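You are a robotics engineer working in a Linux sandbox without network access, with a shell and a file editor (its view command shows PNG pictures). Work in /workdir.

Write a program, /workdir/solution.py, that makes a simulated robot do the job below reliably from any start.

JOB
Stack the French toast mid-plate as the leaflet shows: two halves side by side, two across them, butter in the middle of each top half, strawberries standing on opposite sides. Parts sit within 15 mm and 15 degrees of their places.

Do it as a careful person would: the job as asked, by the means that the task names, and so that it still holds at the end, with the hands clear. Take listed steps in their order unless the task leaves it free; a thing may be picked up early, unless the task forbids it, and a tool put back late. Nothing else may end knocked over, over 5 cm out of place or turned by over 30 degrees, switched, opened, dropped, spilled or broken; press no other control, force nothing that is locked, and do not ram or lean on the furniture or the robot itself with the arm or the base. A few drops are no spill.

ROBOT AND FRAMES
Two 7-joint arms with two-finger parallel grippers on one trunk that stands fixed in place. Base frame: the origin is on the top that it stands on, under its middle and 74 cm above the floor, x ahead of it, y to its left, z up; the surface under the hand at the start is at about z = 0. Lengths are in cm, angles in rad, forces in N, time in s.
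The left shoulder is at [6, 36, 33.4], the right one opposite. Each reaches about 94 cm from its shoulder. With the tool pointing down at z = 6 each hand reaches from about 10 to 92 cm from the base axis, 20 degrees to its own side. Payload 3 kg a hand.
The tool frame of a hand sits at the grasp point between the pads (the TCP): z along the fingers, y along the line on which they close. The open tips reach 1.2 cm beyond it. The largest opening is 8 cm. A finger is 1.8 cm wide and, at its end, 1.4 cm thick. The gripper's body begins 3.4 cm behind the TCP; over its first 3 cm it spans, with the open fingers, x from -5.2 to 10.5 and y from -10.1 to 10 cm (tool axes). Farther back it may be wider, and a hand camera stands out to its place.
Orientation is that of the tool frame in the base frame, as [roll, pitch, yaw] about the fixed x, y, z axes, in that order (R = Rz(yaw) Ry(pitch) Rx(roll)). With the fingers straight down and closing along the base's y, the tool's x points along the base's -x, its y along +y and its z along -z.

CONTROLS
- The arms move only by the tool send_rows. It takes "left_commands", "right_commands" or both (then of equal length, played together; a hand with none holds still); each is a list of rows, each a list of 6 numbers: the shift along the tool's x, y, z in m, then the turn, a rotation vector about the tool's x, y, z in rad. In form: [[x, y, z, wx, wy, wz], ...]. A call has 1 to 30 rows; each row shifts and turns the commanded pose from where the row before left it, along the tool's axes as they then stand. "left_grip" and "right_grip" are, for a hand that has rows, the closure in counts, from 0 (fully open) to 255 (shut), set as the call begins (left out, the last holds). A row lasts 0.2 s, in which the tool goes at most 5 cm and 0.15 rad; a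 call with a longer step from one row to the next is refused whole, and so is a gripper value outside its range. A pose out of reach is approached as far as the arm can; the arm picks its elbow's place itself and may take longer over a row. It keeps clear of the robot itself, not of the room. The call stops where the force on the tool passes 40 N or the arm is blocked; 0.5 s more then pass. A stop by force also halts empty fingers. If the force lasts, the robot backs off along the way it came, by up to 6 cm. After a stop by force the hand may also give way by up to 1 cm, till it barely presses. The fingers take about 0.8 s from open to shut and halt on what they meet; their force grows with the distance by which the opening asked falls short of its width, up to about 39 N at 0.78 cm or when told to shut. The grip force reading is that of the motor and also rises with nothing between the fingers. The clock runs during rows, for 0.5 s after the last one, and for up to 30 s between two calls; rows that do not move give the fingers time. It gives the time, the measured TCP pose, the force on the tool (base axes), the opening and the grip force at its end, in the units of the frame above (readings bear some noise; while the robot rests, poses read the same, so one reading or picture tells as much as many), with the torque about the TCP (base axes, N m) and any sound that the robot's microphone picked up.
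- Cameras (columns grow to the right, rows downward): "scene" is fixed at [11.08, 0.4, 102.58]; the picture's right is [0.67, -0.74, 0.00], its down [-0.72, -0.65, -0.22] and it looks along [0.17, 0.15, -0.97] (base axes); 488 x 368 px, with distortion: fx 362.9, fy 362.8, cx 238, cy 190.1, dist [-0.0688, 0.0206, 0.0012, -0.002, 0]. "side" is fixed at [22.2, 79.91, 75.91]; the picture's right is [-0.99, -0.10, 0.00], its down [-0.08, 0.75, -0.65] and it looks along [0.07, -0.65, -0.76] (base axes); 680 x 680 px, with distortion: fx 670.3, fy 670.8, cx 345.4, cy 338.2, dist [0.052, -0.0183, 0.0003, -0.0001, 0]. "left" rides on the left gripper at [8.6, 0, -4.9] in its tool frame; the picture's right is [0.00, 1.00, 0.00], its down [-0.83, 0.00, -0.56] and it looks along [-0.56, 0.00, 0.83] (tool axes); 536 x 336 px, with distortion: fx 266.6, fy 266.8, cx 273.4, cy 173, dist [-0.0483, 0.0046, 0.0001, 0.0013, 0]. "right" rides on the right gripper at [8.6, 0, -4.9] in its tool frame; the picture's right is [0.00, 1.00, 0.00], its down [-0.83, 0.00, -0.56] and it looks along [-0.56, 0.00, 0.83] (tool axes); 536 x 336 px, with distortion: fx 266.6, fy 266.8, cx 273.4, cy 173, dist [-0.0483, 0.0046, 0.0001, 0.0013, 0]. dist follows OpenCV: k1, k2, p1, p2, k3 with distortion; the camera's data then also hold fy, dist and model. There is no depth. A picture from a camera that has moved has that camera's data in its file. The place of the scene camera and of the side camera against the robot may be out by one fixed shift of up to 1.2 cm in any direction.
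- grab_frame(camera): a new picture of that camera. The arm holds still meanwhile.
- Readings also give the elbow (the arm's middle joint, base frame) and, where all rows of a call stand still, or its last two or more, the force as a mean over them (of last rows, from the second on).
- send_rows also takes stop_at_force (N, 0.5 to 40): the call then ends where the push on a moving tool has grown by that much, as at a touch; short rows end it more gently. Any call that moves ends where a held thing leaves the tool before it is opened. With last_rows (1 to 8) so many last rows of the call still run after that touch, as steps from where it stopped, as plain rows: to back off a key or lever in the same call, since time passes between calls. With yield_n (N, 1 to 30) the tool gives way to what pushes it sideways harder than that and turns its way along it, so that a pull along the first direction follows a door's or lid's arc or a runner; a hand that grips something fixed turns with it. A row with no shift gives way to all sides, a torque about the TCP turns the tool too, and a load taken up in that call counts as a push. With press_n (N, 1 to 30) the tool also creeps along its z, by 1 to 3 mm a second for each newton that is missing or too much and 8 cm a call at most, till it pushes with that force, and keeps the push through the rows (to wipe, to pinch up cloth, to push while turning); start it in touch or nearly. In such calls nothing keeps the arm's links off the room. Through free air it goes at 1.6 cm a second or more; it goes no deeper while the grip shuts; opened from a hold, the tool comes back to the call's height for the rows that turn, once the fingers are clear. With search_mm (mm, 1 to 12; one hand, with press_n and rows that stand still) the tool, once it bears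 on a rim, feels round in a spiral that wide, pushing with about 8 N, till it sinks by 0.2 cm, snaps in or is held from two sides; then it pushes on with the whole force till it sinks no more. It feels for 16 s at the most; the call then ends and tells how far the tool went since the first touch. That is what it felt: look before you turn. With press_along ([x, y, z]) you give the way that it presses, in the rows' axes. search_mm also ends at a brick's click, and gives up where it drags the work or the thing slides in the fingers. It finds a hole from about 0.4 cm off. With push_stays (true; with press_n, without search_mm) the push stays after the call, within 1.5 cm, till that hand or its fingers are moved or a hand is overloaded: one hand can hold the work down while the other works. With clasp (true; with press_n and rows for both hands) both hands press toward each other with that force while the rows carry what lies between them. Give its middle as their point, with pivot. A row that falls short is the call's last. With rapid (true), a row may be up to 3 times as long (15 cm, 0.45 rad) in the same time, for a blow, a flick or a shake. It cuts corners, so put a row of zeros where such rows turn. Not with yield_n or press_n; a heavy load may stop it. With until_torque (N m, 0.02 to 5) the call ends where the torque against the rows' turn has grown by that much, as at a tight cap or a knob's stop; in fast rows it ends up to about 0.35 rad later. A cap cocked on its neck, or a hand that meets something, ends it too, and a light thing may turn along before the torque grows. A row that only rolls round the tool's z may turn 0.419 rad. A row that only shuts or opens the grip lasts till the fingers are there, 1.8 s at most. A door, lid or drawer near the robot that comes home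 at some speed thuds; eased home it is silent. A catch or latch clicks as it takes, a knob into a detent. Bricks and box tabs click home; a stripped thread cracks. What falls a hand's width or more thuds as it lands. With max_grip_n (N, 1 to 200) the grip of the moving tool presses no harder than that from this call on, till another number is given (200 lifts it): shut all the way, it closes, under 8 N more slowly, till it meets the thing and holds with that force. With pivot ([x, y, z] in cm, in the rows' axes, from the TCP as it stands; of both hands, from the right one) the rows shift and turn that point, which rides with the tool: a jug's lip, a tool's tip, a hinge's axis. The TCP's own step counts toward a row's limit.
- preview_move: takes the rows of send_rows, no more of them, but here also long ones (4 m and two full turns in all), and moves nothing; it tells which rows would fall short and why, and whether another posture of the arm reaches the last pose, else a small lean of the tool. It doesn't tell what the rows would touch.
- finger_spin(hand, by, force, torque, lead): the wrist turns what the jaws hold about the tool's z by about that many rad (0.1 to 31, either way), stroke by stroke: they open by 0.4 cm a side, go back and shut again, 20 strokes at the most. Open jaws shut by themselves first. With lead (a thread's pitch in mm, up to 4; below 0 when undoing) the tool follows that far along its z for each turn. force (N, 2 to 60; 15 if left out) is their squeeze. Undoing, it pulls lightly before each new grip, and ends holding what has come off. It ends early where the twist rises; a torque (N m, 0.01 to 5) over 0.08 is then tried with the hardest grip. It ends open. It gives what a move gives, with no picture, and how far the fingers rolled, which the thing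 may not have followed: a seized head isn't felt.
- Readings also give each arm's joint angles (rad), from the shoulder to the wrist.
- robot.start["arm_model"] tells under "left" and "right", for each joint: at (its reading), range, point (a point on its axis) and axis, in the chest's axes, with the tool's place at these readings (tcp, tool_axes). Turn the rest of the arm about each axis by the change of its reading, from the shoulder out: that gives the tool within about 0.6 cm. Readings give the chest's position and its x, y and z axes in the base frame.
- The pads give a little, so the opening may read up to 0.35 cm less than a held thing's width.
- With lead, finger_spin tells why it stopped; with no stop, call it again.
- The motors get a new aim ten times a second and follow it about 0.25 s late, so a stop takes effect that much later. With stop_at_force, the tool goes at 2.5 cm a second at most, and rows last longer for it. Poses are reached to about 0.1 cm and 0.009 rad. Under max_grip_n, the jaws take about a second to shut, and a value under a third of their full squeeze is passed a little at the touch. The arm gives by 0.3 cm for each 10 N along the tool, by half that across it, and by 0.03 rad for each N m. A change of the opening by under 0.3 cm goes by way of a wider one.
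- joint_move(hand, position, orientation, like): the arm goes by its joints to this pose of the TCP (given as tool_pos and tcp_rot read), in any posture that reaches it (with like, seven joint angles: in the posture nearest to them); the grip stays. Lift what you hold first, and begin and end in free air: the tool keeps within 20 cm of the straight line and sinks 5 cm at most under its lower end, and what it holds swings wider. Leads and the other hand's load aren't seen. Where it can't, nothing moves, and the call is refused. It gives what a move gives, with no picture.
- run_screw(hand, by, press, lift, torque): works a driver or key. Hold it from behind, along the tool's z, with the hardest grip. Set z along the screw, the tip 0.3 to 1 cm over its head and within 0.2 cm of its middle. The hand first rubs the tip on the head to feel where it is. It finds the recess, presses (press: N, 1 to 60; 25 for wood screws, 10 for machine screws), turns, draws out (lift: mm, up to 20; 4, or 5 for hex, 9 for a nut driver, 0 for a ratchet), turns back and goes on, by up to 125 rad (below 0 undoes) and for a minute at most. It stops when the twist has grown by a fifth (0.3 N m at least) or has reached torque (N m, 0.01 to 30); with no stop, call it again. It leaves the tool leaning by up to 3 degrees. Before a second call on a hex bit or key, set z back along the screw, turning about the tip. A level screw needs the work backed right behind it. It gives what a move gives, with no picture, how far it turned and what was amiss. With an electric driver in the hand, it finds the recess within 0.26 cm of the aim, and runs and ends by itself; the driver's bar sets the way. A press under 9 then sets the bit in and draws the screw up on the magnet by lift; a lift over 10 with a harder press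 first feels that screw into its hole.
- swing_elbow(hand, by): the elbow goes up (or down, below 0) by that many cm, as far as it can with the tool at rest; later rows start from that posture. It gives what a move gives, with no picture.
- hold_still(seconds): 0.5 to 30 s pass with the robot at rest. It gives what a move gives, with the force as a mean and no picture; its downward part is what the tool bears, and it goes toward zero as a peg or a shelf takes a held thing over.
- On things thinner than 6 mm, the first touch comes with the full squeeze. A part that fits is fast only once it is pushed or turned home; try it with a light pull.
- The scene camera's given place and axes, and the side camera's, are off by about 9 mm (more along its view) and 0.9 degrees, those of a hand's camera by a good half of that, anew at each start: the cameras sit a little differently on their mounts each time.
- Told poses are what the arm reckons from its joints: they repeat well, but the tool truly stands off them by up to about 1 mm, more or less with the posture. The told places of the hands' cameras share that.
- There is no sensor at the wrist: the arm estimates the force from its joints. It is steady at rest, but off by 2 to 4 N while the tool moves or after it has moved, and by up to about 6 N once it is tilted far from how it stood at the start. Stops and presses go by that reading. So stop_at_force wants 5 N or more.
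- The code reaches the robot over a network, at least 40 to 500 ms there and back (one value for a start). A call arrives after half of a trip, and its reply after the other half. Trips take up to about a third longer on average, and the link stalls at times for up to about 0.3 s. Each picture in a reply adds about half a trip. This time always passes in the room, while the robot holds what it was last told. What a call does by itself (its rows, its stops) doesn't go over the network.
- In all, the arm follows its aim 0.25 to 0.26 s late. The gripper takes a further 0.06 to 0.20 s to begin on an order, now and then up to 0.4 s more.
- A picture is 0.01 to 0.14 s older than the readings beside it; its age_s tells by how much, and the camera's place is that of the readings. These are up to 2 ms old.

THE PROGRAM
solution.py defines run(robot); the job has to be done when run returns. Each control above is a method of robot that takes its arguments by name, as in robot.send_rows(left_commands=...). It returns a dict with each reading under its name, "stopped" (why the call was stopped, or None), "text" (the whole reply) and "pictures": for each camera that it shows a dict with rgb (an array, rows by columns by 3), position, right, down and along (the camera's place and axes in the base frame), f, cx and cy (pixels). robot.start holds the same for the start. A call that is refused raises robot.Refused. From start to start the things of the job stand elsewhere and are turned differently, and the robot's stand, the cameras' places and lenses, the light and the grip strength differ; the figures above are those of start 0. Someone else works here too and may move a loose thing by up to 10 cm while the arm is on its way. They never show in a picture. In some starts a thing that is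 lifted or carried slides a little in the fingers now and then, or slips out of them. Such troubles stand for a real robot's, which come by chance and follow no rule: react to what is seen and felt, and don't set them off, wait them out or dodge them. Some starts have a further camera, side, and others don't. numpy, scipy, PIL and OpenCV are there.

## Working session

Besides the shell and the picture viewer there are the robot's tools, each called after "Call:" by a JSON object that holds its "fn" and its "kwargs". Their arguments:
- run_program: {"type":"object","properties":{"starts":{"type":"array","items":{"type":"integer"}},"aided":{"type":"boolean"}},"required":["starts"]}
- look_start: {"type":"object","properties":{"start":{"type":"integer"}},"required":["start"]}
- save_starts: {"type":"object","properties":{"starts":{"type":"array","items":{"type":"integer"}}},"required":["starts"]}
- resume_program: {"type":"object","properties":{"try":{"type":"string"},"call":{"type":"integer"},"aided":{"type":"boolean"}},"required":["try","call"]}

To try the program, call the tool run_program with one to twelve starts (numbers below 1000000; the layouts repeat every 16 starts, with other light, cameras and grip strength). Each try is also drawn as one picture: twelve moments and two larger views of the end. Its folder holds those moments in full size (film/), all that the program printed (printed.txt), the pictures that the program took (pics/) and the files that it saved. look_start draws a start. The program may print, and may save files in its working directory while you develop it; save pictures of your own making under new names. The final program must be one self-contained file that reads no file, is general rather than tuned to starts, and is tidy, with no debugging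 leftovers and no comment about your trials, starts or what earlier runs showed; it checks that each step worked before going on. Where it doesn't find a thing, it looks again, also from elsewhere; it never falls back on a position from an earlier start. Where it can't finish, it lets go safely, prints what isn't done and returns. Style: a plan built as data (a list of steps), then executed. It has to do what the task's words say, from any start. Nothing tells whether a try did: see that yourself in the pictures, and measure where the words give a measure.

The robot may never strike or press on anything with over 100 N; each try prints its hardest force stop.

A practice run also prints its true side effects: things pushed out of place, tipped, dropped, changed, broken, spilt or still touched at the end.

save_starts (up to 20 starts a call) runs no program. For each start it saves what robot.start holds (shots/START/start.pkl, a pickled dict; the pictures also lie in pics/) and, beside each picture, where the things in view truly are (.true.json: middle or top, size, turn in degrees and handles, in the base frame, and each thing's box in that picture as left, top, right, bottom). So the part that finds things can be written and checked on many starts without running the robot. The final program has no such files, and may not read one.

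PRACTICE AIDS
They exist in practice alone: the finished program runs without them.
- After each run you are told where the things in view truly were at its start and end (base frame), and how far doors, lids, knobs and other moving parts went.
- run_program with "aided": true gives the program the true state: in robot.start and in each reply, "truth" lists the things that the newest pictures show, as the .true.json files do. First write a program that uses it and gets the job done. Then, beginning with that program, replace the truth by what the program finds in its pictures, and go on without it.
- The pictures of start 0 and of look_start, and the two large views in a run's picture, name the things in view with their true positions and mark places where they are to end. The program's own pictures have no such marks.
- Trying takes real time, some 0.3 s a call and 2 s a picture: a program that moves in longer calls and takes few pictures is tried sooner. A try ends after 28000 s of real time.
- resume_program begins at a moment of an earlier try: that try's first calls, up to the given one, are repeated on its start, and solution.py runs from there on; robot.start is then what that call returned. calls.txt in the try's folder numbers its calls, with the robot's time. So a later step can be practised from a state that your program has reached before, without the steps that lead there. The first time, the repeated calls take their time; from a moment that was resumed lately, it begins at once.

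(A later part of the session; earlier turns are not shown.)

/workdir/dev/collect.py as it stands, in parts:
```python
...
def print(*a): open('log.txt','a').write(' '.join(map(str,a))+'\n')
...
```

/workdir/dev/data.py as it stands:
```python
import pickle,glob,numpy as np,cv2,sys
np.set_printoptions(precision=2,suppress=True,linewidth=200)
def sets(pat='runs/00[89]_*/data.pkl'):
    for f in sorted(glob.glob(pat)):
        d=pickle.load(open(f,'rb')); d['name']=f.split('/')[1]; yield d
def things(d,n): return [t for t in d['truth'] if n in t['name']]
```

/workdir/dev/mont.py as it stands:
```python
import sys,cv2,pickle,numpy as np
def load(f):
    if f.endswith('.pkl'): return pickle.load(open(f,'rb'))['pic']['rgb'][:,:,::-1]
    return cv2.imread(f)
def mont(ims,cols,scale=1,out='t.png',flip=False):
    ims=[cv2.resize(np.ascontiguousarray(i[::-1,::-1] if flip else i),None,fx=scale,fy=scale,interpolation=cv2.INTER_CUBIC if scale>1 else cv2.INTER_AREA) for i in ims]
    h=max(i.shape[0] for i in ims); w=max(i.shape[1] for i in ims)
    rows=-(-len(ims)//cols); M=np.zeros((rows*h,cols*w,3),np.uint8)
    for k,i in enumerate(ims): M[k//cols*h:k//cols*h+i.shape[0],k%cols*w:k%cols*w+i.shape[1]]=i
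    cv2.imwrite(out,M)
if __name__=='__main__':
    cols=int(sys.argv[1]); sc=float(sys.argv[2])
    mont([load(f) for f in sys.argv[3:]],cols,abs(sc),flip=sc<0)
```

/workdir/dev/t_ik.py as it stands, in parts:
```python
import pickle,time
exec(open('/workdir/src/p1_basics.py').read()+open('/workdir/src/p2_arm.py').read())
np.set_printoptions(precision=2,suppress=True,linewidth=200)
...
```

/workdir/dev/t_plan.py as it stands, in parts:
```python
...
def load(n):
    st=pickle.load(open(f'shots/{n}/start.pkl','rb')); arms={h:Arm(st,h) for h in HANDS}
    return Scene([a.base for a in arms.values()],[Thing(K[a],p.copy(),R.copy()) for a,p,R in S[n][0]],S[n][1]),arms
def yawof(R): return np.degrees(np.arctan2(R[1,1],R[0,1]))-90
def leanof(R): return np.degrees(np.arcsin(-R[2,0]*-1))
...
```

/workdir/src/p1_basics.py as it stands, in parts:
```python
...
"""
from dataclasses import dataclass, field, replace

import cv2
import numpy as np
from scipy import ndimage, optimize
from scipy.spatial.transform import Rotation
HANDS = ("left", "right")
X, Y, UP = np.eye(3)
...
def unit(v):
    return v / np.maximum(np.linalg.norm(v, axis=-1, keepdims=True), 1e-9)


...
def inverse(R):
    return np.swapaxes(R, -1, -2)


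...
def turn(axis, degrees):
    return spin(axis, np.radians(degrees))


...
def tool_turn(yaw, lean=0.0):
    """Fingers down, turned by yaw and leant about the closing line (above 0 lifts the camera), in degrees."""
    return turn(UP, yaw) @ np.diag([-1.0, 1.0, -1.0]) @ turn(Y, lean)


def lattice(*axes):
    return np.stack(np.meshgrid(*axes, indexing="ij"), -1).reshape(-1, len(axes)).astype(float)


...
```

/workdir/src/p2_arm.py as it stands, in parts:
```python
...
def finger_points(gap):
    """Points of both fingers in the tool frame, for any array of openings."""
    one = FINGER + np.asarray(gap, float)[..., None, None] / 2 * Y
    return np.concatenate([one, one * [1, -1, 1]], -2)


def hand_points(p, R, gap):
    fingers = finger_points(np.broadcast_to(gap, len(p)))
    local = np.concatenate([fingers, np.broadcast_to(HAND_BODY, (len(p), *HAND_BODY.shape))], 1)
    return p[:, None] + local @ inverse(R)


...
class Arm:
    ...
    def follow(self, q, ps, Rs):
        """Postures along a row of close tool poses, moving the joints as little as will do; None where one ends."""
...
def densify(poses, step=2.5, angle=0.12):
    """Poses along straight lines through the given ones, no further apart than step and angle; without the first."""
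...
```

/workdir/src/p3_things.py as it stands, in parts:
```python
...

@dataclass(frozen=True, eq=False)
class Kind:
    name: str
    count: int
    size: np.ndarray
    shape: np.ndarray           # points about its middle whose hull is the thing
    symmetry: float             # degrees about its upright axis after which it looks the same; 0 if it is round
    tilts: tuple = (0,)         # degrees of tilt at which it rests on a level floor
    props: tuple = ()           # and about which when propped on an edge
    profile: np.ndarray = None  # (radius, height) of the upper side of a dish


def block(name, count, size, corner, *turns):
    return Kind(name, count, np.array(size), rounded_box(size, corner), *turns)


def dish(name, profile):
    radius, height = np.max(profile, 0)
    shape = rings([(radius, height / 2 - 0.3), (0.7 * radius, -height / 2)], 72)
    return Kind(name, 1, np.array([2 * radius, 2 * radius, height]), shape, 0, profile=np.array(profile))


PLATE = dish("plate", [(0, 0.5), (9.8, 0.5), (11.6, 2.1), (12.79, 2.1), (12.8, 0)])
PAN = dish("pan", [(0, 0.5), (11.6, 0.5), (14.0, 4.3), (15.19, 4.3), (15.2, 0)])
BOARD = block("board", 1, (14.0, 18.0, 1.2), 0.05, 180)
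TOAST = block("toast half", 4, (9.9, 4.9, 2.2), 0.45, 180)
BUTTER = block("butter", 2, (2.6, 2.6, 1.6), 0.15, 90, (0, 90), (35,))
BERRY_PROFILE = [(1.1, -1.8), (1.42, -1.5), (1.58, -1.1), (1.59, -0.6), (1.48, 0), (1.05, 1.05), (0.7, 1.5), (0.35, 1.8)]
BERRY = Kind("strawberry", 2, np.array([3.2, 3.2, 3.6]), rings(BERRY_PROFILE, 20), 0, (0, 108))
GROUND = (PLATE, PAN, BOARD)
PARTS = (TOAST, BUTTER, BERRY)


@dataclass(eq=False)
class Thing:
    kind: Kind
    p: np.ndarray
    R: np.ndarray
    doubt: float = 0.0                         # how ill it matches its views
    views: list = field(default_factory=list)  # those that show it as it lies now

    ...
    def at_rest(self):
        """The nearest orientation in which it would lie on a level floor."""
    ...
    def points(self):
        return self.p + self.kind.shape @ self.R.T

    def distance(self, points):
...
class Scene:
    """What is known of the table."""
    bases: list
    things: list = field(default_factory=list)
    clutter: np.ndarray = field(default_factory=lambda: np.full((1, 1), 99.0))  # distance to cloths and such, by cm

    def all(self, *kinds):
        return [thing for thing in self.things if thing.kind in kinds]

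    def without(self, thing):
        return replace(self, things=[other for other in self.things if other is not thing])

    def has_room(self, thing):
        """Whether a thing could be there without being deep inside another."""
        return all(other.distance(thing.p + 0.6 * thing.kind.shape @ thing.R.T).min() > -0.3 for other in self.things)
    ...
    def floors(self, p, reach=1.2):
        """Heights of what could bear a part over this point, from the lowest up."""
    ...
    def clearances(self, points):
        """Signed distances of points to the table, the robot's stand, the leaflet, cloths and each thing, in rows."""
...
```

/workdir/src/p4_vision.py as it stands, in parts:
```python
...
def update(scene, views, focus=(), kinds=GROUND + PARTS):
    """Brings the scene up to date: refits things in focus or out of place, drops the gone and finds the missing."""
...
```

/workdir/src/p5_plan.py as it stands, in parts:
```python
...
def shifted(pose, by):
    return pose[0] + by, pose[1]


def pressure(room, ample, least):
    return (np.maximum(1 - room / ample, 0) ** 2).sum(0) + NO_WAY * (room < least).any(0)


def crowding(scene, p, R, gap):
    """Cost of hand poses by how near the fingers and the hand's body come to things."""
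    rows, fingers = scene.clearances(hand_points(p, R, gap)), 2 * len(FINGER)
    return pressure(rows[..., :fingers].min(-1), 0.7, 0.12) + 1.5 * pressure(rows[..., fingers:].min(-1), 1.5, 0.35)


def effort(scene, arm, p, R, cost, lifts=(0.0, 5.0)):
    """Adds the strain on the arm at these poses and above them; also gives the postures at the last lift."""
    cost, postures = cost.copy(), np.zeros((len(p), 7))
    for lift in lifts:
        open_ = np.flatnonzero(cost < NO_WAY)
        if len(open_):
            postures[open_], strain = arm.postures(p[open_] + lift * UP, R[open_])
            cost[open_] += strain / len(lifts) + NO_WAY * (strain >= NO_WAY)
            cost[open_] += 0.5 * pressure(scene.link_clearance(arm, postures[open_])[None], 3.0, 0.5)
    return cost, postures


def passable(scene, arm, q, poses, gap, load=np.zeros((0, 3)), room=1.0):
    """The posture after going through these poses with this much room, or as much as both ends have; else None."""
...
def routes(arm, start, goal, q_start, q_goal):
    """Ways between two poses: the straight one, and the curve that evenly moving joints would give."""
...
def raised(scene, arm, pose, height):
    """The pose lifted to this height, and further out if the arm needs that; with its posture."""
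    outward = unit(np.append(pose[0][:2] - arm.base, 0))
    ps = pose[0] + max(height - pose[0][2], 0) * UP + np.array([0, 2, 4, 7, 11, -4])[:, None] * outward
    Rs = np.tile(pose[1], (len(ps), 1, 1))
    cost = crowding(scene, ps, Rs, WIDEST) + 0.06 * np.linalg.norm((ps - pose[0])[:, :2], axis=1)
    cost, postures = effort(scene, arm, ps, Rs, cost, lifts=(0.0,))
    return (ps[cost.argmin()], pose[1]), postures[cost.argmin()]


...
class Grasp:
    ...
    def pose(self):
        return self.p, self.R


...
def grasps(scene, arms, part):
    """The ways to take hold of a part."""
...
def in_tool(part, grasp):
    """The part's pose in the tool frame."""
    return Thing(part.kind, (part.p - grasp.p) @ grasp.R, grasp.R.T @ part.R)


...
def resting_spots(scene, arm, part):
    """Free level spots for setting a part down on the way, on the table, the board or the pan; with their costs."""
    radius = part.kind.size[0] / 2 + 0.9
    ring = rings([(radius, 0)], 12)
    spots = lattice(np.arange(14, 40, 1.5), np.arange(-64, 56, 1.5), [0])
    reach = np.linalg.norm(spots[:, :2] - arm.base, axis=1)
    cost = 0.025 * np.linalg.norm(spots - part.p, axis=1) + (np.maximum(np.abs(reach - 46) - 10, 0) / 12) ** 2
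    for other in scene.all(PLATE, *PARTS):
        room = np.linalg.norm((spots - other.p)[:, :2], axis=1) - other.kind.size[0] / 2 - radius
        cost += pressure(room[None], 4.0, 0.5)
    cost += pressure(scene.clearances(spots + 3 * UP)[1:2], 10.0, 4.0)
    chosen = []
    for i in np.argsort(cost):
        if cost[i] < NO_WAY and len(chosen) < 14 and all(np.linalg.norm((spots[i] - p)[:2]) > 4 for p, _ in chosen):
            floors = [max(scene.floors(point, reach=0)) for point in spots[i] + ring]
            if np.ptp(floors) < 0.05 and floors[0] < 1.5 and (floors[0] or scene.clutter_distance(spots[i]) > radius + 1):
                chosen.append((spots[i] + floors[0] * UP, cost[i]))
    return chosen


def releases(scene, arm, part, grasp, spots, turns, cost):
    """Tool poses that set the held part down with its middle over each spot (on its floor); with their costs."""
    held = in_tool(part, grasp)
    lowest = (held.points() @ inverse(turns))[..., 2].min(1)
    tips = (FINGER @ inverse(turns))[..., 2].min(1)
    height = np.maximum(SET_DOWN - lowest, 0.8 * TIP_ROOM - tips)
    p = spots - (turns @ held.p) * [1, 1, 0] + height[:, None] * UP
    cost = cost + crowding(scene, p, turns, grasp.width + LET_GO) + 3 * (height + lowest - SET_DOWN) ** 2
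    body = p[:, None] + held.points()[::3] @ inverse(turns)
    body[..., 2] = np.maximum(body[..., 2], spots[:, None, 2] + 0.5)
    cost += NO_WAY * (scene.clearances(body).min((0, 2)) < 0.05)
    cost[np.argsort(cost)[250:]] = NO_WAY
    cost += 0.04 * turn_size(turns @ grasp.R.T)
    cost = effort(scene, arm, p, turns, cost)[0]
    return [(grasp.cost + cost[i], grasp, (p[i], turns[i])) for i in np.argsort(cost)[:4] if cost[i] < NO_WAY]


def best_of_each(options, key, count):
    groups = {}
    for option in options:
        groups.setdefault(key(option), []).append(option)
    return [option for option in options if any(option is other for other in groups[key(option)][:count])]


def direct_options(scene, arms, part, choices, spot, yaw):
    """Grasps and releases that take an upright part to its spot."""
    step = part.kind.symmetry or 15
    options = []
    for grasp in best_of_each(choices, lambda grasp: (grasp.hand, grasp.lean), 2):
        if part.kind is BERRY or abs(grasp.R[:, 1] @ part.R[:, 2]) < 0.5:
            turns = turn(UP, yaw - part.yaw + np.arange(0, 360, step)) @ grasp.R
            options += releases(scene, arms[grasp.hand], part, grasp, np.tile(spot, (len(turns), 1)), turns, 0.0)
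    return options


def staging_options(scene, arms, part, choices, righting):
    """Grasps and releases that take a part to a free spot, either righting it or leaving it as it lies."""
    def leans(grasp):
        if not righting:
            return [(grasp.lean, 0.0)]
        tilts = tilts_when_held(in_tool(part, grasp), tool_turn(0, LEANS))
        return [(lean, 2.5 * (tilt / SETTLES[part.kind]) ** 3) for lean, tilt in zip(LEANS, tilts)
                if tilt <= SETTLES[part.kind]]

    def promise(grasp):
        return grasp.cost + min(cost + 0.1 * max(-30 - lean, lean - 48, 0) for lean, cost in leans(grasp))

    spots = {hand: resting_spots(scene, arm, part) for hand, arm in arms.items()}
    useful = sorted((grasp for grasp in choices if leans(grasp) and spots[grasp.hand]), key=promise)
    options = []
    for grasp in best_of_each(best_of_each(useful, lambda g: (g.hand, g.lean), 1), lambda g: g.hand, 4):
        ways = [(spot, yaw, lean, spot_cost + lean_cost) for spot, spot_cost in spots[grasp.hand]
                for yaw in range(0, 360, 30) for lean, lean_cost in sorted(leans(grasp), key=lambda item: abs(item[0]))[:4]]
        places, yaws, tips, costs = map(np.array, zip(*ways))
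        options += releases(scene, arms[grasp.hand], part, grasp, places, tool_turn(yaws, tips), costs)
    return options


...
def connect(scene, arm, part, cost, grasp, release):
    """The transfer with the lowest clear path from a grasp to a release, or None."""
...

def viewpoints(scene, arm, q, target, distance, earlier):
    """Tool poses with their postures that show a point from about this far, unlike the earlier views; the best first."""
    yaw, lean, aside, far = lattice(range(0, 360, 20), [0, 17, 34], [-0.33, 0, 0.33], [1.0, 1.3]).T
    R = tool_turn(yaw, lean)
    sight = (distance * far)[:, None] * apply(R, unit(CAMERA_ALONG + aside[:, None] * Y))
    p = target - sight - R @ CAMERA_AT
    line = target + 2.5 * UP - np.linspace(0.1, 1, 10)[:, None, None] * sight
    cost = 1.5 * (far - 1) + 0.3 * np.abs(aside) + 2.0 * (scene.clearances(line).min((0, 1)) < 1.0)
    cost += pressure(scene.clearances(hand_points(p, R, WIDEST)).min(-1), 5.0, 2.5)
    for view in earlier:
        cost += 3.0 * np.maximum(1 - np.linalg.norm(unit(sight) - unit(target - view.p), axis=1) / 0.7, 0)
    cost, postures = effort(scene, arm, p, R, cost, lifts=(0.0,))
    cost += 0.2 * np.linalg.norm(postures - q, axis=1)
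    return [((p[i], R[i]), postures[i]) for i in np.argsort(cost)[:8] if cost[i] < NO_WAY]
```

View /workdir/runs/010_start13/pics/000_side.png

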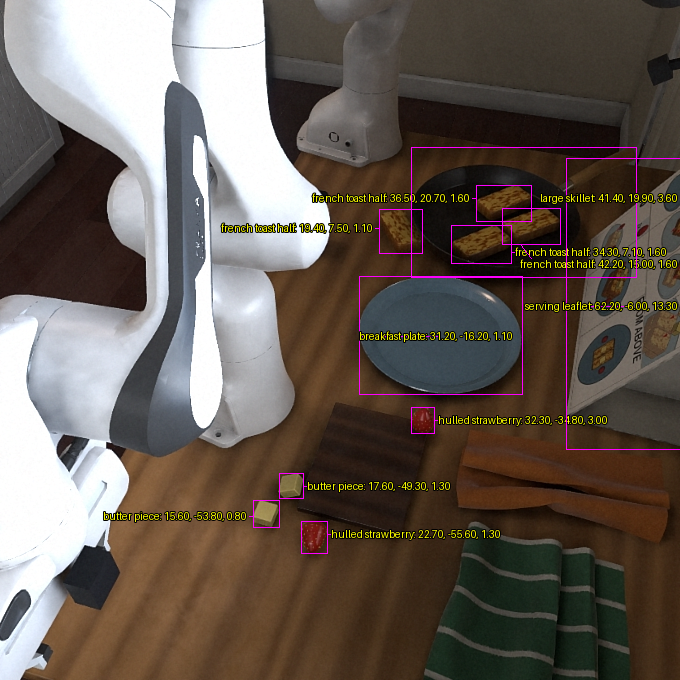

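View /workdir/runs/010_start13/pics/000_scene.png

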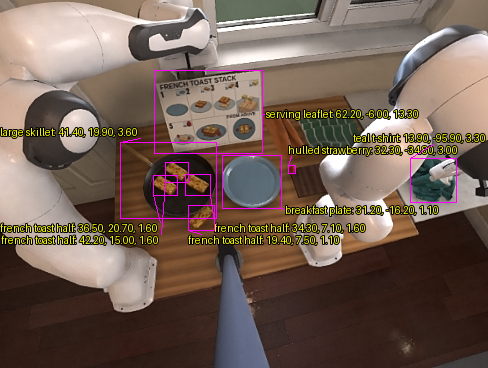

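```bash
cd /workdir; cat > dev/t_p2.py <<'E'
import sys; sys.argv=sys.argv[:1]
__name__='x'; exec(open('dev/t_plan.py').read())
for n,kind,near in((12,BERRY,(24,-31)),(0,BERRY,(20,-25))):
    sc,arms=load(n); part=min(sc.all(kind),key=lambda t:np.linalg.norm(t.p[:2]-near))
    G=grasps(sc,arms,part); print(len(G), sorted({(g.hand,round(yawof(g.R)),g.lean) for g in G}))
    rest=sc.without(part)
    for h in HANDS: print(h,[(p[:2].tolist(),round(c,1)) for p,c in resting_spots(rest,arms[h],part)])
    for r in (True,False):
        O=sorted(staging_options(rest,arms,part,G,r),key=lambda o:o[0]); print(r,len(O))
        for c,g,rel in O[:12]: print(round(c,1),g.hand,round(yawof(g.R)),g.lean,rel[0],round(yawof(rel[1])),round(leanof(rel[1])),connect(sc,arms[g.hand],part,c,g,rel) is not None)
E
python3 dev/t_p2.py | sed 's/np.float64//g'
```

```text
80 [('left', -267, (0.0)), ('left', -267, (8.0)), ('left', -267, (16.0)), ('left', -267, (24.0)), ('left', -267, (32.0)), ('left', -255, (0.0)), ('left', -255, (8.0)), ('left', -255, (16.0)), ('left', -255, (24.0)), ('left', -255, (32.0)), ('left', -243, (16.0)), ('left', -243, (24.0)), ('left', -243, (32.0)), ('left', -105, (-30.0)), ('left', -105, (-24.0)), ('left', -105, (-16.0)), ('left', -105, (-8.0)), ('left', -105, (0.0)), ('left', -87, (-24.0)), ('left', -87, (-16.0)), ('left', -87, (-8.0)), ('left', -87, (0.0)), ('left', -75, (-24.0)), ('left', -75, (-16.0)), ('left', -75, (-8.0)), ('left', -75, (0.0)), ('left', -63, (-24.0)), ('left', -63, (-16.0)), ('left', 75, (-8.0)), ('left', 75, (0.0)), ('left', 75, (8.0)), ('left', 75, (16.0)), ('left', 75, (24.0)), ('left', 75, (32.0)), ('left', 75, (39.0)), ('right', -255, (16.0)), ('right', -105, (-30.0)), ('right', -75, (45.0)), ('right', 75, (32.0)), ('right', 75, (39.0))]
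left [([14.0, -19.0], (0.5)), ([14.0, -10.0], (0.6)), ([14.0, -14.5], (0.6)), ([15.5, -5.5], (0.7)), ([18.5, -2.5], (0.7)), ([21.5, 0.5], (0.8)), ([15.5, 0.5], (0.8)), ([18.5, 3.5], (0.9)), ([14.0, 5.0], (1.1)), ([18.5, 8.0], (1.2)), ([21.5, -31.0], (1.4)), ([17.0, -22.0], (1.5)), ([14.0, 9.5], (1.5)), ([39.5, 32.0], (1.7))]
right [([36.5, -47.5], (0.6)), ([36.5, -52.0], (0.6)), ([33.5, -55.0], (0.7)), ([18.5, -2.5], (0.7)), ([36.5, -58.0], (0.7)), ([32.0, -59.5], (0.7)), ([21.5, 0.5], (0.8)), ([15.5, -5.5], (0.8)), ([29.0, -62.5], (0.8)), ([35.0, -62.5], (0.8)), ([29.0, -56.5], (0.8)), ([15.5, 0.5], (0.8)), ([24.5, -64.0], (0.9)), ([18.5, 3.5], (0.9))]
True 0
False 32
0.8 left -75 -16.0 [ 14.   -19.6    2.31] -90 -16 False
0.8 left -255 16.0 [ 14.   -19.6    2.31] 90 16 False
0.8 left -255 24.0 [ 14.   -19.52   2.28] 90 24 False
0.8 left -75 -16.0 [ 14.3  -19.52   2.31] -60 -16 False
0.8 left -255 16.0 [ 14.3  -19.52   2.31] -240 16 False
0.9 left -75 -8.0 [ 14.   -19.68   2.33] -90 -8 False
0.9 left -75 -8.0 [ 14.34 -19.59   2.33] -60 -8 False
0.9 left -75 -16.0 [ 13.7  -19.52   2.31] -120 -16 False
0.9 left -75 -16.0 [ 13.48 -19.3    2.31] -150 -16 False
0.9 left -255 16.0 [ 13.48 -19.3    2.31] 30 16 False
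0.9 left -75 -8.0 [ 13.66 -19.59   2.33] -120 -8 False
0.9 left -255 16.0 [ 14.52 -19.3    2.31] -210 16 False
106 [('left', -270, (0.0)), ('left', -270, (8.0)), ('left', -270, (16.0)), ('left', -270, (24.0)), ('left', -270, (32.0)), ('left', -258, (0.0)), ('left', -258, (8.0)), ('left', -258, (16.0)), ('left', -258, (24.0)), ('left', -258, (32.0)), ('left', -120, (-24.0)), ('left', -120, (-16.0)), ('left', -120, (-8.0)), ('left', -120, (0.0)), ('left', -102, (-24.0)), ('left', -102, (-16.0)), ('left', -102, (-8.0)), ('left', -102, (0.0)), ('left', -90, (-24.0)), ('left', -90, (-16.0)), ('left', -90, (-8.0)), ('left', -90, (0.0)), ('left', -78, (-34.0)), ('left', -78, (-30.0)), ('left', -78, (-24.0)), ('left', -78, (-16.0)), ('left', -78, (-8.0)), ('left', -78, (0.0)), ('left', 60, (0.0)), ('left', 60, (16.0)), ('left', 60, (24.0)), ('left', 60, (32.0)), ('left', 60, (39.0)), ('left', 60, (45.0)), ('left', 78, (0.0)), ('left', 78, (8.0)), ('left', 78, (16.0)), ('left', 78, (24.0)), ('left', 78, (32.0)), ('left', 78, (39.0)), ('left', 78, (45.0)), ('right', -270, (39.0)), ('right', -270, (45.0)), ('right', -258, (39.0)), ('right', -258, (45.0)), ('right', -78, (-34.0)), ('right', 60, (24.0)), ('right', 60, (32.0)), ('right', 60, (39.0)), ('right', 60, (45.0)), ('right', 78, (32.0)), ('right', 78, (39.0)), ('right', 78, (45.0))]
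left [([15.5, -19.0], (0.2)), ([23.0, -19.0], (0.2)), ([26.0, -16.0], (0.3)), ([17.0, -23.5], (0.3)), ([30.5, -16.0], (0.4)), ([21.5, -25.0], (0.4)), ([23.0, -13.0], (0.4)), ([17.0, -2.5], (0.6)), ([14.0, -14.5], (0.7)), ([36.5, -17.5], (0.7)), ([14.0, 0.5], (0.7)), ([18.5, -28.0], (0.8)), ([36.5, -22.0], (1.1)), ([23.0, -29.5], (1.1))]
right [([36.5, -19.0], (0.5)), ([30.5, -16.0], (0.5)), ([36.5, -23.5], (0.5)), ([36.5, -28.0], (0.6)), ([17.0, -2.5], (0.6)), ([26.0, -16.0], (0.7)), ([14.0, 0.5], (0.7)), ([35.0, -32.5], (0.7)), ([23.0, -13.0], (0.8)), ([35.0, -37.0], (0.8)), ([35.0, -44.5], (0.9)), ([32.0, -41.5], (1.1)), ([23.0, -19.0], (1.2)), ([14.0, 5.0], (1.2))]
True 0
False 32
0.2 left -90 -8.0 [ 23.   -18.16   3.56] -90 -8 True
0.2 left -90 -8.0 [ 15.08 -18.27   2.33] -60 -8 True
0.2 left -90 -8.0 [ 22.58 -18.27   3.56] -60 -8 True
0.2 left -90 -8.0 [ 23.42 -18.27   3.56] -120 -8 True
0.3 left -270 8.0 [ 15.08 -18.27   2.33] -240 8 True
0.3 left -270 8.0 [ 22.58 -18.27   3.56] -240 8 True
0.3 left -90 -16.0 [ 23.   -18.07   3.54] -90 -16 True
0.3 left -90 -16.0 [ 22.54 -18.2    3.54] -60 -16 True
0.3 left -270 8.0 [ 14.77 -18.58   2.33] -210 8 False
0.3 left -270 8.0 [ 22.27 -18.58   3.56] -210 8 True
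0.3 left -270 16.0 [ 22.54 -18.2    3.54] -240 16 True
0.3 left -90 -16.0 [ 16.3  -18.54   2.31] -150 -16 True
```

```bash
cd /workdir; python3 - <<'E'
s=open('src/p5_plan.py').read()
s=s.replace('''    cost, postures = cost.copy(), np.zeros((len(p), 7))
''','''    stretch = np.maximum(np.linalg.norm(p[:, :2] - arm.base, axis=1) - 55, 0) / 20
    cost, postures = cost + 0.3 * stretch ** 2 + 0.15 * (arm is not scene.working), np.zeros((len(p), 7))
''')
s=s.replace('''    outward = unit(np.append(pose[0][:2] - arm.base, 0))
    ps = pose[0] + max(height - pose[0][2], 0) * UP + np.array([0, 2, 4, 7, 11, -4])[:, None] * outward
''','''    outward = unit(np.append(pose[0][:2] - arm.base, 0))
    aside = np.vstack([np.array([0, 2, 4, 7, 11, -4])[:, None] * outward, 2 * X, 4 * X, -4 * X])
    ps = pose[0] + max(height - pose[0][2], 0) * UP + aside
''')
s=s.replace('"""The pose lifted to this height, and further out if the arm needs that; with its posture."""','"""The pose lifted to this height, and aside if the arm or the hand needs that; with its posture."""')
s=s.replace('''    cost += pressure(scene.clearances(spots + 3 * UP)[1:2], 10.0, 4.0)
''','''    cost += 2 * pressure(scene.clearances(spots + 3 * UP)[1:2], 18.0, 6.0)
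''')
a=s.index('def direct_options'); b=s.index('def staging_options')
s=s[:a]+'''def direct_options(scene, arms, part, choices, spots, yaw):
    """Grasps and releases that take an upright part to one of these spots, the first by preference."""
    which, more = lattice(range(len(spots)), np.arange(0, 360, part.kind.symmetry or 15)).T
    options = []
    for grasp in best_of_each(choices, lambda grasp: (grasp.hand, grasp.lean), 2):
        if part.kind is BERRY or abs(grasp.R[:, 1] @ part.R[:, 2]) < 0.5:
            turns = turn(UP, yaw - part.yaw + more) @ grasp.R
            options += releases(scene, arms[grasp.hand], part, grasp, spots[which.astype(int)], turns, 1.0 * which)
    return options


'''+s[b:]
s=s.replace('''    return [(grasp.cost + cost[i], grasp, (p[i], turns[i])) for i in np.argsort(cost)[:4] if cost[i] < NO_WAY]
''','''    best = best_of_each([i for i in np.argsort(cost)[:60] if cost[i] < NO_WAY], lambda i: tuple(spots[i]), 3)
    return [(grasp.cost + cost[i], grasp, (p[i], turns[i])) for i in best]
''')
s=s.replace('''    groups = {}
    for option in options:
        groups.setdefault(key(option), []).append(option)
    return [option for option in options if any(option is other for other in groups[key(option)][:count])]
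''','''    """The first few options of each sort."""
    seen, chosen = Counter(), []
    for option in options:
        seen[key(option)] += 1
        if seen[key(option)] <= count:
            chosen.append(option)
    return chosen
''')
a=s.index('@dataclass\nclass Transfer'); b=s.index('def viewpoints')
s=s[:a]+'''@dataclass
class Move:
    """One move of a part, by carrying it or by pushing it."""
    hand: str
    gap: float
    hover: tuple
    posture: np.ndarray  # at the hover
    path: list           # from the first touch of the part to the last
    result: Thing        # the part after it
    width: float = None  # between the fingers; None for a push


def way_in(scene, arm, pose, gap):
    """A pose above this one, its posture, and the posture after coming down from there (None if blocked)."""
    hover, posture = raised(scene, arm, pose, pose[0][2] + 7.5)
    return hover, posture, passable(scene, arm, posture, [hover, shifted(pose, 4 * UP), pose], gap)


def connect(scene, arm, part, grasp, release):
    """The move with the lowest clear path from a grasp to a release, or None."""
    rest, held = scene.without(part), in_tool(part, grasp)
    load = held.points()[::2]
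    hover, posture, q = way_in(scene, arm, grasp.pose, grasp.gap)
    if q is None:
        return None
    result = Thing(part.kind, release[0] + release[1] @ held.p, release[1] @ held.R)
    result.R = result.at_rest()
    result.p[2] += rest.floors(result.p)[-1] - result.bottom
    for height in (4.5, 6.0, 7.5, 9.0, 11.0, 14.0):
        if height < max(grasp.p[2], release[0][2]) + 2.5:
            continue
        lifted, over = shifted(grasp.pose, 2.5 * UP), shifted(release, 2.5 * UP)
        (start, q_start), (goal, q_goal) = (raised(rest, arm, pose, height) for pose in (lifted, over))
        for way in routes(arm, start, goal, q_start, q_goal):
            path = [grasp.pose, lifted, start, *way, over, release]
            ends = np.array([p + np.vstack([load, HAND_BODY]) @ R.T for p, R in (start, goal)])
            if np.delete(rest.clearances(ends), [1, 3], 0).min() > 1.3 and all(
                    passable(rest, arm, at, poses, grasp.width, load, room) is not None
                    for at, poses, room in ((q_start, [start, *way], 1.3), (q, path, 0.2))):
                return Move(grasp.hand, grasp.gap, hover, posture, path, result, grasp.width)
    return None


def carries(scene, arms, part, options, alike):
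    """The best of these options that have a clear path, with no more than so many to the same place."""
    options = best_of_each(sorted(options, key=lambda option: option[0]), lambda o: tuple(o[2][0] // 3), alike)
    moves = (connect(scene, arms[grasp.hand], part, grasp, release) for _, grasp, release in options[:14])
    return filter(None, moves)


def pushes(scene, arms, part, goal, direction):
    """Moves that slide a part along a direction, with both fingers against its back, till it lies as the goal does."""
    rest = scene.without(part)
    gap = np.clip(np.ptp(goal.points() @ np.cross(UP, direction)) - 3.6, 0, 5)
    side, lean = lattice([0, 1], [0, 8, 16, 28]).T
    R = tool_turn(np.degrees(np.arctan2(direction[1], direction[0])) + 180 * side, lean * (2 * side - 1))
    fingers = finger_points(gap) @ inverse(R)
    height = part.bottom + 0.45 - fingers[..., 2].min(1)
    lead = (fingers[:, FINGER_ENDS] @ direction).max(1)
    start, end = (part.p * [1, 1, 0] + height[:, None] * UP + (back - lead)[:, None] * direction
                  for back in (((part.points() - part.p) @ direction).min() - 0.7,
                               ((goal.points() - part.p) @ direction).min()))
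    cost = crowding(scene, start, R, gap) + crowding(rest, end, R, gap) + (lean / 20) ** 2
    costs = {hand: effort(scene, arm, end, R, cost)[0] for hand, arm in arms.items()}
    for cost, hand, i in sorted((cost, hand, i) for hand in arms for i, cost in enumerate(costs[hand]) if cost < NO_WAY):
        path = [(start[i], R[i]), (end[i], R[i])]
        hover, posture, q = way_in(scene, arms[hand], path[0], gap)
        if q is not None and passable(rest, arms[hand], q, path, gap, room=0.15) is not None:
            yield Move(hand, gap, hover, posture, path, goal)


def shoves(scene, arms, part):
    """Pushes that slide a part into the open."""
    rest = scene.without(part)
    sides = [unit(axis * [1, 1, 0]) for axis in part.R.T if abs(axis[2]) < 0.7]
    for length in (3.0, 5.0, 7.5):
        for direction in sides + [-side for side in sides]:
            body = part.points() + np.linspace(0, length, 8)[:, None, None] * direction
            body[..., 2] = np.maximum(body[..., 2], part.bottom + 0.4)
            rooms = rest.clearances(body).min(-1)
            if (rooms > np.minimum(rooms[:, :1] - 0.1, 0.2)).all():
                goal = Thing(part.kind, part.p + length * direction, part.R)
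                yield from islice(pushes(scene, arms, part, goal, direction), 1)


def moves(scene, arms, part, spots, yaw, detours=True):
    """Moves that bring a part to a spot or right it; failing those, moves after which that can be done."""
    choices, rest = grasps(scene, arms, part), scene.without(part)
    if part.upright:
        yield from carries(scene, arms, part, direct_options(rest, arms, part, choices, spots, yaw), 14)
    else:
        yield from carries(scene, arms, part, staging_options(rest, arms, part, choices, righting=True), 3)
    if detours:
        stagings = carries(scene, arms, part, staging_options(rest, arms, part, choices, righting=False), 1)
        for move in chain(stagings, shoves(scene, arms, part)):
            after = replace(rest, things=[*rest.things, move.result])
            if any(moves(after, arms, move.result, spots, yaw, detours=False)):
                yield move


'''+s[b:]
s=s.replace('LEANS = ','FINGER_ENDS = np.tile(FINGER[:, 2] > -1, 2)\nLEANS = ',1)
open('src/p5_plan.py','w').write(s)
s=open('src/p1_basics.py').read()
s=s.replace('from dataclasses import dataclass, field, replace\n','from collections import Counter\nfrom dataclasses import dataclass, field, replace\nfrom itertools import chain, islice\n').replace('ndimage, optimize','ndimage')
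open('src/p1_basics.py','w').write(s)
s=open('src/p3_things.py').read()
s=s.replace('''  # distance to cloths and such, by cm
''','''  # distance to cloths and such, by cm
    working: Arm = None                                                          # the arm that is over the table
''')
open('src/p3_things.py','w').write(s)
E
grep -n optimize src/*; cat > dev/t_plan.py <<'E'
exec(open('dev/lib.py').read())
import time
S=pickle.load(open('dev/scenes.pkl','rb'))
K={k.name:k for k in GROUND+PARTS}
STEPS=[(TOAST,(-3.65,0,.5),90),(TOAST,(3.65,0,.5),90),(TOAST,(0,-3.65,2.7),0),(TOAST,(0,3.65,2.7),0),(BUTTER,(0,-2.7,4.9),0),(BUTTER,(0,2.7,4.9),0),(BERRY,(0,-7.8,.5),0),(BERRY,(0,7.8,.5),0)]
def load(n):
    st=pickle.load(open(f'shots/{n}/start.pkl','rb')); arms={h:Arm(st,h) for h in HANDS}
    return Scene([a.base for a in arms.values()],[Thing(K[a],p.copy(),R.copy()) for a,p,R in S[n][0]],S[n][1]),arms
def yawof(R): return (np.degrees(np.arctan2(R[1,1],R[0,1]))+90)%360-180
def leanof(R): return np.degrees(np.arcsin(R[2,0]))
def show(m): return f'{m.hand} yaw {yawof(m.path[0][1]):.0f} lean {leanof(m.path[0][1]):.0f} gap {m.gap:.1f}/{m.width or 0:.1f} z {m.path[0][0][2]:.1f} -> {m.result.p} yaw {yawof(m.path[-1][1]):.0f} lean {leanof(m.path[-1][1]):.0f} h {max(p[2] for p,R in m.path):.1f} n {len(m.path)}'
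def sim(n):
    sc,arms=load(n); pl=sc.all(PLATE)[0]; done=[]
    for i,(kind,off,yaw) in enumerate(STEPS):
        spot=pl.p*[1,1,0]+off
        part=min((t for t in sc.all(kind) if t not in done),key=lambda t:min([g.cost for g in grasps(sc,arms,t)]+[NO_WAY])+2*(not t.upright)+.02*np.linalg.norm(t.p-spot))
        for k in range(4):
            t0=time.time(); m=next(moves(sc,arms,part,spot[None],yaw),None); dt=time.time()-t0
            if m is None: print(n,i,kind.name,part.p,round(part.tilt),'NONE',f'{dt:.1f}s'); return
            there=np.linalg.norm((m.result.p-spot)[:2])<.3; sc.working=arms[m.hand]
            if '-v' in sys.argv or not there or abs(leanof(m.path[0][1]))>25 or len(m.path)>6:
                print(n,i,kind.name[:6],part.p,round(part.tilt),show(m),f'{dt:.1f}s',flush=True)
            vars(part).update(vars(m.result))
            if there: break
        else: print('LOOP'); return
        done.append(part)
        if i in(1,3):
            for t in done[-2:]:
                d=-unit((t.p-pl.p)*[1,1,0]); m=next(pushes(sc,arms,t,Thing(TOAST,t.p+.95*d,t.R),d),None)
                if m is None or '-v' in sys.argv or abs(leanof(m.path[0][1]))>1: print(n,i,'nudge',m and show(m))
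                t.p+=.95*d
if __name__=='__main__':
    for n in [int(a) for a in sys.argv[1:] if a[0]!='-'] or range(16): sim(n)
E
export OMP_NUM_THREADS=1; (timeout 560 python3 dev/t_plan.py 0 1 2 3 4 5 6 7 > /tmp/a.txt 2>&1 &  timeout 560 python3 dev/t_plan.py 13 12 8 9 10 11 14 15 > /tmp/b.txt 2>&1; wait); cat /tmp/a.txt /tmp/b.txt
```

```text
0 0 toast  [42.15 45.    1.65] 0 left yaw -137 lean 8 gap 6.6/4.9 z 2.2 -> [25.53 12.62  1.6 ] yaw -90 lean 8 h 7.5 n 13 0.5s
0 1 toast  [36.48 50.65  1.7 ] 0 left yaw -133 lean 0 gap 6.6/4.9 z 2.3 -> [32.83 12.62  1.6 ] yaw -90 lean 0 h 7.5 n 14 0.5s
0 3 nudge left yaw -90 lean 8 gap 5.0/0.0 z 4.5 -> [29.18  9.92  3.8 ] yaw -90 lean 8 h 4.5 n 2
0 3 nudge right yaw 90 lean 8 gap 5.0/0.0 z 4.5 -> [29.18 15.32  3.8 ] yaw 90 lean 8 h 4.5 n 2
0 7 strawb [ 19.58 -25.19   1.41] 108 left yaw -90 lean -8 gap 4.9/3.2 z 2.3 -> [ 24.5  -17.5    2.64] yaw -90 lean -8 h 7.5 n 6 7.9s
0 7 strawb [ 24.5  -17.5    2.64] 108 left yaw 90 lean -38 gap 4.9/3.2 z 3.4 -> [ 27.5  -14.5    3.03] yaw 0 lean 54 h 7.5 n 22 5.0s
1 3 nudge right yaw 90 lean 8 gap 5.0/0.0 z 4.5 -> [30.42  6.76  3.8 ] yaw 90 lean 8 h 4.5 n 2
1 5 butter [ 23.14 -12.97   1.65] 41 left yaw -86 lean -16 gap 4.3/2.6 z 2.7 -> [ 20.  -11.5   0.8] yaw -90 lean 16 h 6.0 n 10 5.3s
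1 7 strawb [ 34.82 -29.62   1.87] 0 left yaw 0 lean 8 gap 4.9/3.2 z 1.7 -> [30.42 11.86  2.3 ] yaw 91 lean 8 h 11.0 n 12 3.1s
2 1 toast  [36.51 50.8   1.71] 0 left yaw -133 lean 0 gap 6.6/4.9 z 2.3 -> [36.18 14.39  1.6 ] yaw -90 lean 0 h 7.5 n 14 0.4s
2 3 nudge left yaw -90 lean 8 gap 5.0/0.0 z 4.5 -> [32.53 11.69  3.8 ] yaw -90 lean 8 h 4.5 n 2
2 3 nudge right yaw 90 lean 8 gap 5.0/0.0 z 4.5 -> [32.53 17.09  3.8 ] yaw 90 lean 8 h 4.5 n 2
2 7 strawb [ 18.87 -24.66   1.83] 0 left yaw 75 lean 8 gap 4.8/3.1 z 1.6 -> [32.53 22.19  2.3 ] yaw 92 lean 8 h 11.0 n 26 1.3s
3 0 toast  [42.17 45.1   1.61] 0 left yaw 43 lean 0 gap 6.6/4.9 z 2.2 -> [26.32 11.23  1.6 ] yaw -90 lean 0 h 9.0 n 11 1.5s
3 1 toast  [36.5  50.74  1.59] 0 left yaw -133 lean 0 gap 6.6/4.9 z 2.2 -> [33.62 11.23  1.6 ] yaw -90 lean 0 h 7.5 n 14 0.4s
3 3 nudge left yaw -90 lean 8 gap 5.0/0.0 z 4.5 -> [29.97  8.53  3.8 ] yaw -90 lean 8 h 4.5 n 2
3 3 nudge right yaw 90 lean 8 gap 5.0/0.0 z 4.5 -> [29.97 13.93  3.8 ] yaw 90 lean 8 h 4.5 n 2
3 5 butter [18.43 -8.71  1.74] 33 left yaw 139 lean 0 gap 4.9/3.2 z 2.8 -> [ 21.5  -10.     1.96] yaw 120 lean -24 h 6.0 n 6 4.1s
3 7 strawb [ 24.09 -25.35   1.36] 108 left yaw -89 lean 0 gap 4.9/3.2 z 2.2 -> [ 24.5  -17.5    2.57] yaw -90 lean 0 h 6.0 n 6 8.6s
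3 7 strawb [ 24.5  -17.5    2.57] 108 left yaw 90 lean -38 gap 4.9/3.2 z 3.3 -> [ 24.5  -17.5    2.96] yaw -60 lean 54 h 7.5 n 20 4.6s
4 3 nudge left yaw -90 lean 8 gap 5.0/0.0 z 4.5 -> [27.14  2.78  3.8 ] yaw -90 lean 8 h 4.5 n 2
4 3 nudge right yaw 90 lean 8 gap 5.0/0.0 z 4.5 -> [27.14  8.18  3.8 ] yaw 90 lean 8 h 4.5 n 2
4 5 butter [ 35.11 -25.09   0.87] 0 NONE 0.5s
5 1 toast  [36.5  50.74  1.67] 0 left yaw -133 lean 0 gap 6.6/4.9 z 2.3 -> [34.92 16.16  1.6 ] yaw -90 lean 0 h 7.5 n 14 0.4s
5 3 nudge left yaw -90 lean 8 gap 5.0/0.0 z 4.5 -> [31.27 13.46  3.8 ] yaw -90 lean 8 h 4.5 n 2
5 3 nudge right yaw 90 lean 8 gap 5.0/0.0 z 4.5 -> [31.27 18.86  3.8 ] yaw 90 lean 8 h 4.5 n 2
6 3 nudge left yaw -90 lean 8 gap 5.0/0.0 z 4.5 -> [32.01 -4.27  3.8 ] yaw -90 lean 8 h 4.5 n 2
6 5 butter [ 32.18 -39.58   1.36] 90 right yaw -84 lean 39 gap 4.3/2.6 z 2.3 -> [ 36.5 -44.5   0.8] yaw 90 lean -30 h 6.0 n 6 4.2s
6 5 butter [ 36.5 -44.5   0.8] 180 right yaw -0 lean 8 gap 4.3/2.6 z 2.0 -> [32.01  1.13  5.7 ] yaw 0 lean 8 h 11.0 n 11 1.1s
7 3 nudge left yaw -90 lean 8 gap 5.0/0.0 z 4.5 -> [30.52  1.9   3.8 ] yaw -90 lean 8 h 4.5 n 2
7 7 strawb [ 22.93 -36.     1.46] 108 left yaw 81 lean 39 gap 4.9/3.2 z 2.2 -> [ 24.5  -17.5    2.62] yaw -30 lean 39 h 6.0 n 21 6.1s
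7 7 strawb [ 24.5  -17.5    2.62] 108 left yaw -30 lean -24 gap 4.9/3.2 z 3.4 -> [ 27.5  -20.5    3.01] yaw 0 lean 62 h 6.0 n 6 4.0s
13 3 toast half [19.48  7.41  1.11] 0 NONE 1.0s
12 3 nudge left yaw -90 lean 8 gap 5.0/0.0 z 4.5 -> [ 31.81 -18.97   3.8 ] yaw -90 lean 8 h 4.5 n 2
12 3 nudge left yaw -90 lean -8 gap 5.0/0.0 z 4.5 -> [ 31.81 -13.57   3.8 ] yaw -90 lean -8 h 4.5 n 2
12 5 butter [ 17.4  -50.9    0.79] 0 right yaw -134 lean 50 gap 3.6/2.6 z 2.2 -> [ 31.81 -13.57   5.7 ] yaw 0 lean 50 h 11.0 n 13 0.7s
12 7 strawb [ 24.48 -30.94   1.45] 108 left yaw 105 lean 16 gap 4.9/3.2 z 2.3 -> [ 14.   -14.5    1.41] yaw 90 lean 16 h 14.0 n 6 6.4s
12 7 strawb [ 14.   -14.5    1.41] 108 right yaw -90 lean -34 gap 4.9/3.2 z 2.2 -> [30.5  6.5  2.3] yaw 60 lean 50 h 11.0 n 19 3.3s
8 0 toast  [42.18 44.98  1.56] 0 left yaw -137 lean 0 gap 6.6/4.9 z 2.2 -> [28.33 13.6   1.6 ] yaw -90 lean 0 h 7.5 n 14 0.5s
8 1 toast  [36.49 50.64  1.56] 0 left yaw -133 lean 0 gap 6.6/4.9 z 2.2 -> [35.63 13.6   1.6 ] yaw -90 lean 0 h 7.5 n 14 0.4s
8 3 toast half [28.58 42.71  1.56] 0 NONE 8.2s
9 3 nudge left yaw -90 lean 8 gap 5.0/0.0 z 4.5 -> [32.25 -2.41  3.8 ] yaw -90 lean 8 h 4.5 n 2
9 5 butter [ 16.56 -32.83   1.33] 90 NONE 0.9s
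10 1 toast  [36.41 50.62  1.5 ] 0 left yaw -133 lean 0 gap 6.6/4.9 z 2.1 -> [34.19 12.95  1.6 ] yaw -90 lean 0 h 7.5 n 14 0.4s
10 3 toast half [28.52 42.67  1.47] 0 NONE 6.2s
11 3 nudge right yaw 90 lean 8 gap 5.0/0.0 z 4.5 -> [32.62  5.63  3.8 ] yaw 90 lean 8 h 4.5 n 2
11 7 strawb [ 12.76 -21.16   1.77] 0 left yaw 105 lean 8 gap 4.9/3.2 z 1.6 -> [32.62 10.73  2.3 ] yaw 93 lean 8 h 11.0 n 26 1.7s
14 1 toast  [36.6  50.74  1.65] 0 left yaw -133 lean 0 gap 6.6/4.9 z 2.3 -> [33.29 16.43  1.6 ] yaw -90 lean 0 h 7.5 n 14 0.3s
14 3 nudge left yaw -90 lean 8 gap 5.0/0.0 z 4.5 -> [29.64 13.73  3.8 ] yaw -90 lean 8 h 4.5 n 2
14 3 nudge right yaw 90 lean 8 gap 5.0/0.0 z 4.5 -> [29.64 19.13  3.8 ] yaw 90 lean 8 h 4.5 n 2
15 0 toast  [42.29 45.07  1.52] 0 left yaw -137 lean 0 gap 6.6/4.9 z 2.1 -> [28.96 13.29  1.6 ] yaw -90 lean 0 h 7.5 n 14 0.5s
15 1 toast  [36.57 50.71  1.55] 0 left yaw -133 lean 0 gap 6.6/4.9 z 2.2 -> [36.26 13.29  1.6 ] yaw -90 lean 0 h 7.5 n 14 0.3s
15 3 toast half [28.66 42.79  1.53] 0 NONE 5.3s
```

```bash
cd /workdir; cat > dev/t_p2.py <<'E'
import sys; A=sys.argv; sys.argv=sys.argv[:1]
__name__='x'; exec(open('dev/t_plan.py').read())
_p=passable
def why(scene, arm, q, poses, gap, load=np.zeros((0, 3)), room=1.0):
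    r=_p(scene,arm,q,poses,gap,load,room)
    if r is None:
        ps, Rs = densify(poses, step=1.5)
        ps, Rs = np.vstack([poses[0][0], ps]), np.concatenate([poses[0][1][None], Rs])
        points = np.concatenate([hand_points(ps, Rs, gap), ps[:, None] + load @ inverse(Rs)], 1)
        rooms = scene.clearances(points).min(-1); bad=(rooms < np.minimum(np.minimum(rooms[:, :1], rooms[:, -1:]) - 0.15, room))
        if bad.any(): print('     room',room,[(i if i<4 else scene.things[i-4].kind.name,ps[rooms[i].argmin()],round(rooms[i].min(),2)) for i in np.flatnonzero(bad.any(1))])
        else:
            ps,Rs=densify(poses); qs=None
            for k in range(1,len(ps)+1):
                w=arm.follow(q,ps[:k],Rs[:k])
                if w is None: print('     follow',room,ps[k-1],k,q if qs is None else qs[-1]); break
                qs=w
            else: print('     links')
    return r
n=int(A[1]); step=int(A[2]); near=np.array([float(A[3]),float(A[4])])
kind,off,yaw=STEPS[step]
sc,arms=load(n); part=min(sc.all(kind),key=lambda t:np.linalg.norm(t.p[:2]-near)); pl=sc.all(PLATE)[0]
for t,o,y in zip([t for t in sc.all(TOAST) if t is not part],[(-2.7,0,1.6),(2.7,0,1.6),(0,-2.7,3.8),(0,2.7,3.8)][:step],(90,90,0,0)): t.p=pl.p*[1,1,0]+o; t.R=turn(UP,y)
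print(part.p,part.yaw,part.tilt,[(t.kind.name,round(t.distance(part.points()).min(),2)) for t in sc.things if t.distance(part.points()).min()<4])
G=grasps(sc,arms,part); print(len(G),[(g.hand[0],round(yawof(g.R)),int(g.lean),round(g.cost,1)) for g in G[:12]])
rest=sc.without(part); passable=why
O=direct_options(rest,arms,part,G,(pl.p*[1,1,0]+off)[None],yaw) if part.upright else staging_options(rest,arms,part,G,True)
for c,g,rel in sorted(O,key=lambda o:o[0])[:int(A[5]) if len(A)>5 else 2]:
    print(round(c,1),g.hand,round(yawof(g.R)),g.lean,rel[0],round(yawof(rel[1])),round(leanof(rel[1]))); print('  ->',connect(sc,arms[g.hand],part,g,rel) is not None)
if not G:
    for m in shoves(sc,arms,part): print(show(m),len(grasps(replace(rest,things=[*rest.things,m.result]),arms,m.result)))
print(arms['left'].low,arms['left'].high)
E
for a in "8 3 28.6 42.7" "8 1 36.5 50.6 1" "4 5 35 -25" "9 5 16.5 -33" "13 3 19 7"; do echo "== $a"; python3 dev/t_p2.py $a | sed 's/np.float64//g;s/np.int64//g;s/array//g'; done
```

```text
== 8 3 28.6 42.7
[28.58 42.71  1.56] 44.367716680157656 0.043616458615258036 [('pan', (-0.28)), ('toast half', (-0.19))]
10 [('l', 44, 16, (2.2)), ('l', -136, -16, (2.3)), ('l', 44, 16, (2.3)), ('l', -136, -16, (2.4)), ('r', -136, 16, (52.9)), ('r', -136, 16, (53.0)), ('r', -136, 8, (53.2)), ('r', -136, 8, (53.3)), ('r', 44, -8, (53.5)), ('r', 44, -8, (53.5))]
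[-2.6  -1.73 -1.7   0.6  -2.   -0.58 -3.65] [2.6  1.73 1.7  3.04 2.   3.12 2.08]
== 8 1 36.5 50.6 1
[36.49 50.64  1.56] 46.83038630624404 0.015166037906590055 [('pan', (-0.58)), ('toast half', (-0.19)), ('toast half', (1.22)), ('toast half', (3.34))]
20 [('l', 47, 0, (0.3)), ('l', -133, 0, (0.3)), ('l', 47, 0, (0.4)), ('l', -133, 0, (0.4)), ('l', 47, 8, (0.6)), ('l', 47, -8, (0.7)), ('l', -133, 8, (0.7)), ('l', 47, 8, (0.7)), ('l', -133, -8, (0.7)), ('l', 47, -8, (0.7)), ('l', -133, 8, (0.7)), ('l', -133, -8, (0.8))]
[-2.6  -1.73 -1.7   0.6  -2.   -0.58 -3.65] [2.6  1.73 1.7  3.04 2.   3.12 2.08]
== 4 5 35 -25
[ 35.11 -25.09   0.87] 45.614474153671864 0.010390687942212871 [('board', (0.2)), ('butter', (-0.06))]
0 []
[-2.6  -1.73 -1.7   0.6  -2.   -0.58 -3.65] [2.6  1.73 1.7  3.04 2.   3.12 2.08]
== 9 5 16.5 -33
[ 16.56 -32.83   1.33] -91.46757024602925 90.05321132484859 [('board', (1.21)), ('butter', (-0.06))]
0 []
[-2.6  -1.73 -1.7   0.6  -2.   -0.58 -3.65] [2.6  1.73 1.7  3.04 2.   3.12 2.08]
== 13 3 19 7
[19.48  7.41  1.11] 127.2351988732094 0.006088375469661138 [('pan', (-1.18)), ('toast half', (-0.19))]
0 []
right yaw 127 lean 16 gap 1.3/0.0 z 1.9 -> [21.29  5.02  1.11] yaw 127 lean 16 h 1.9 n 2 0
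[-2.6  -1.73 -1.7   0.6  -2.   -0.58 -3.65] [2.6  1.73 1.7  3.04 2.   3.12 2.08]
```

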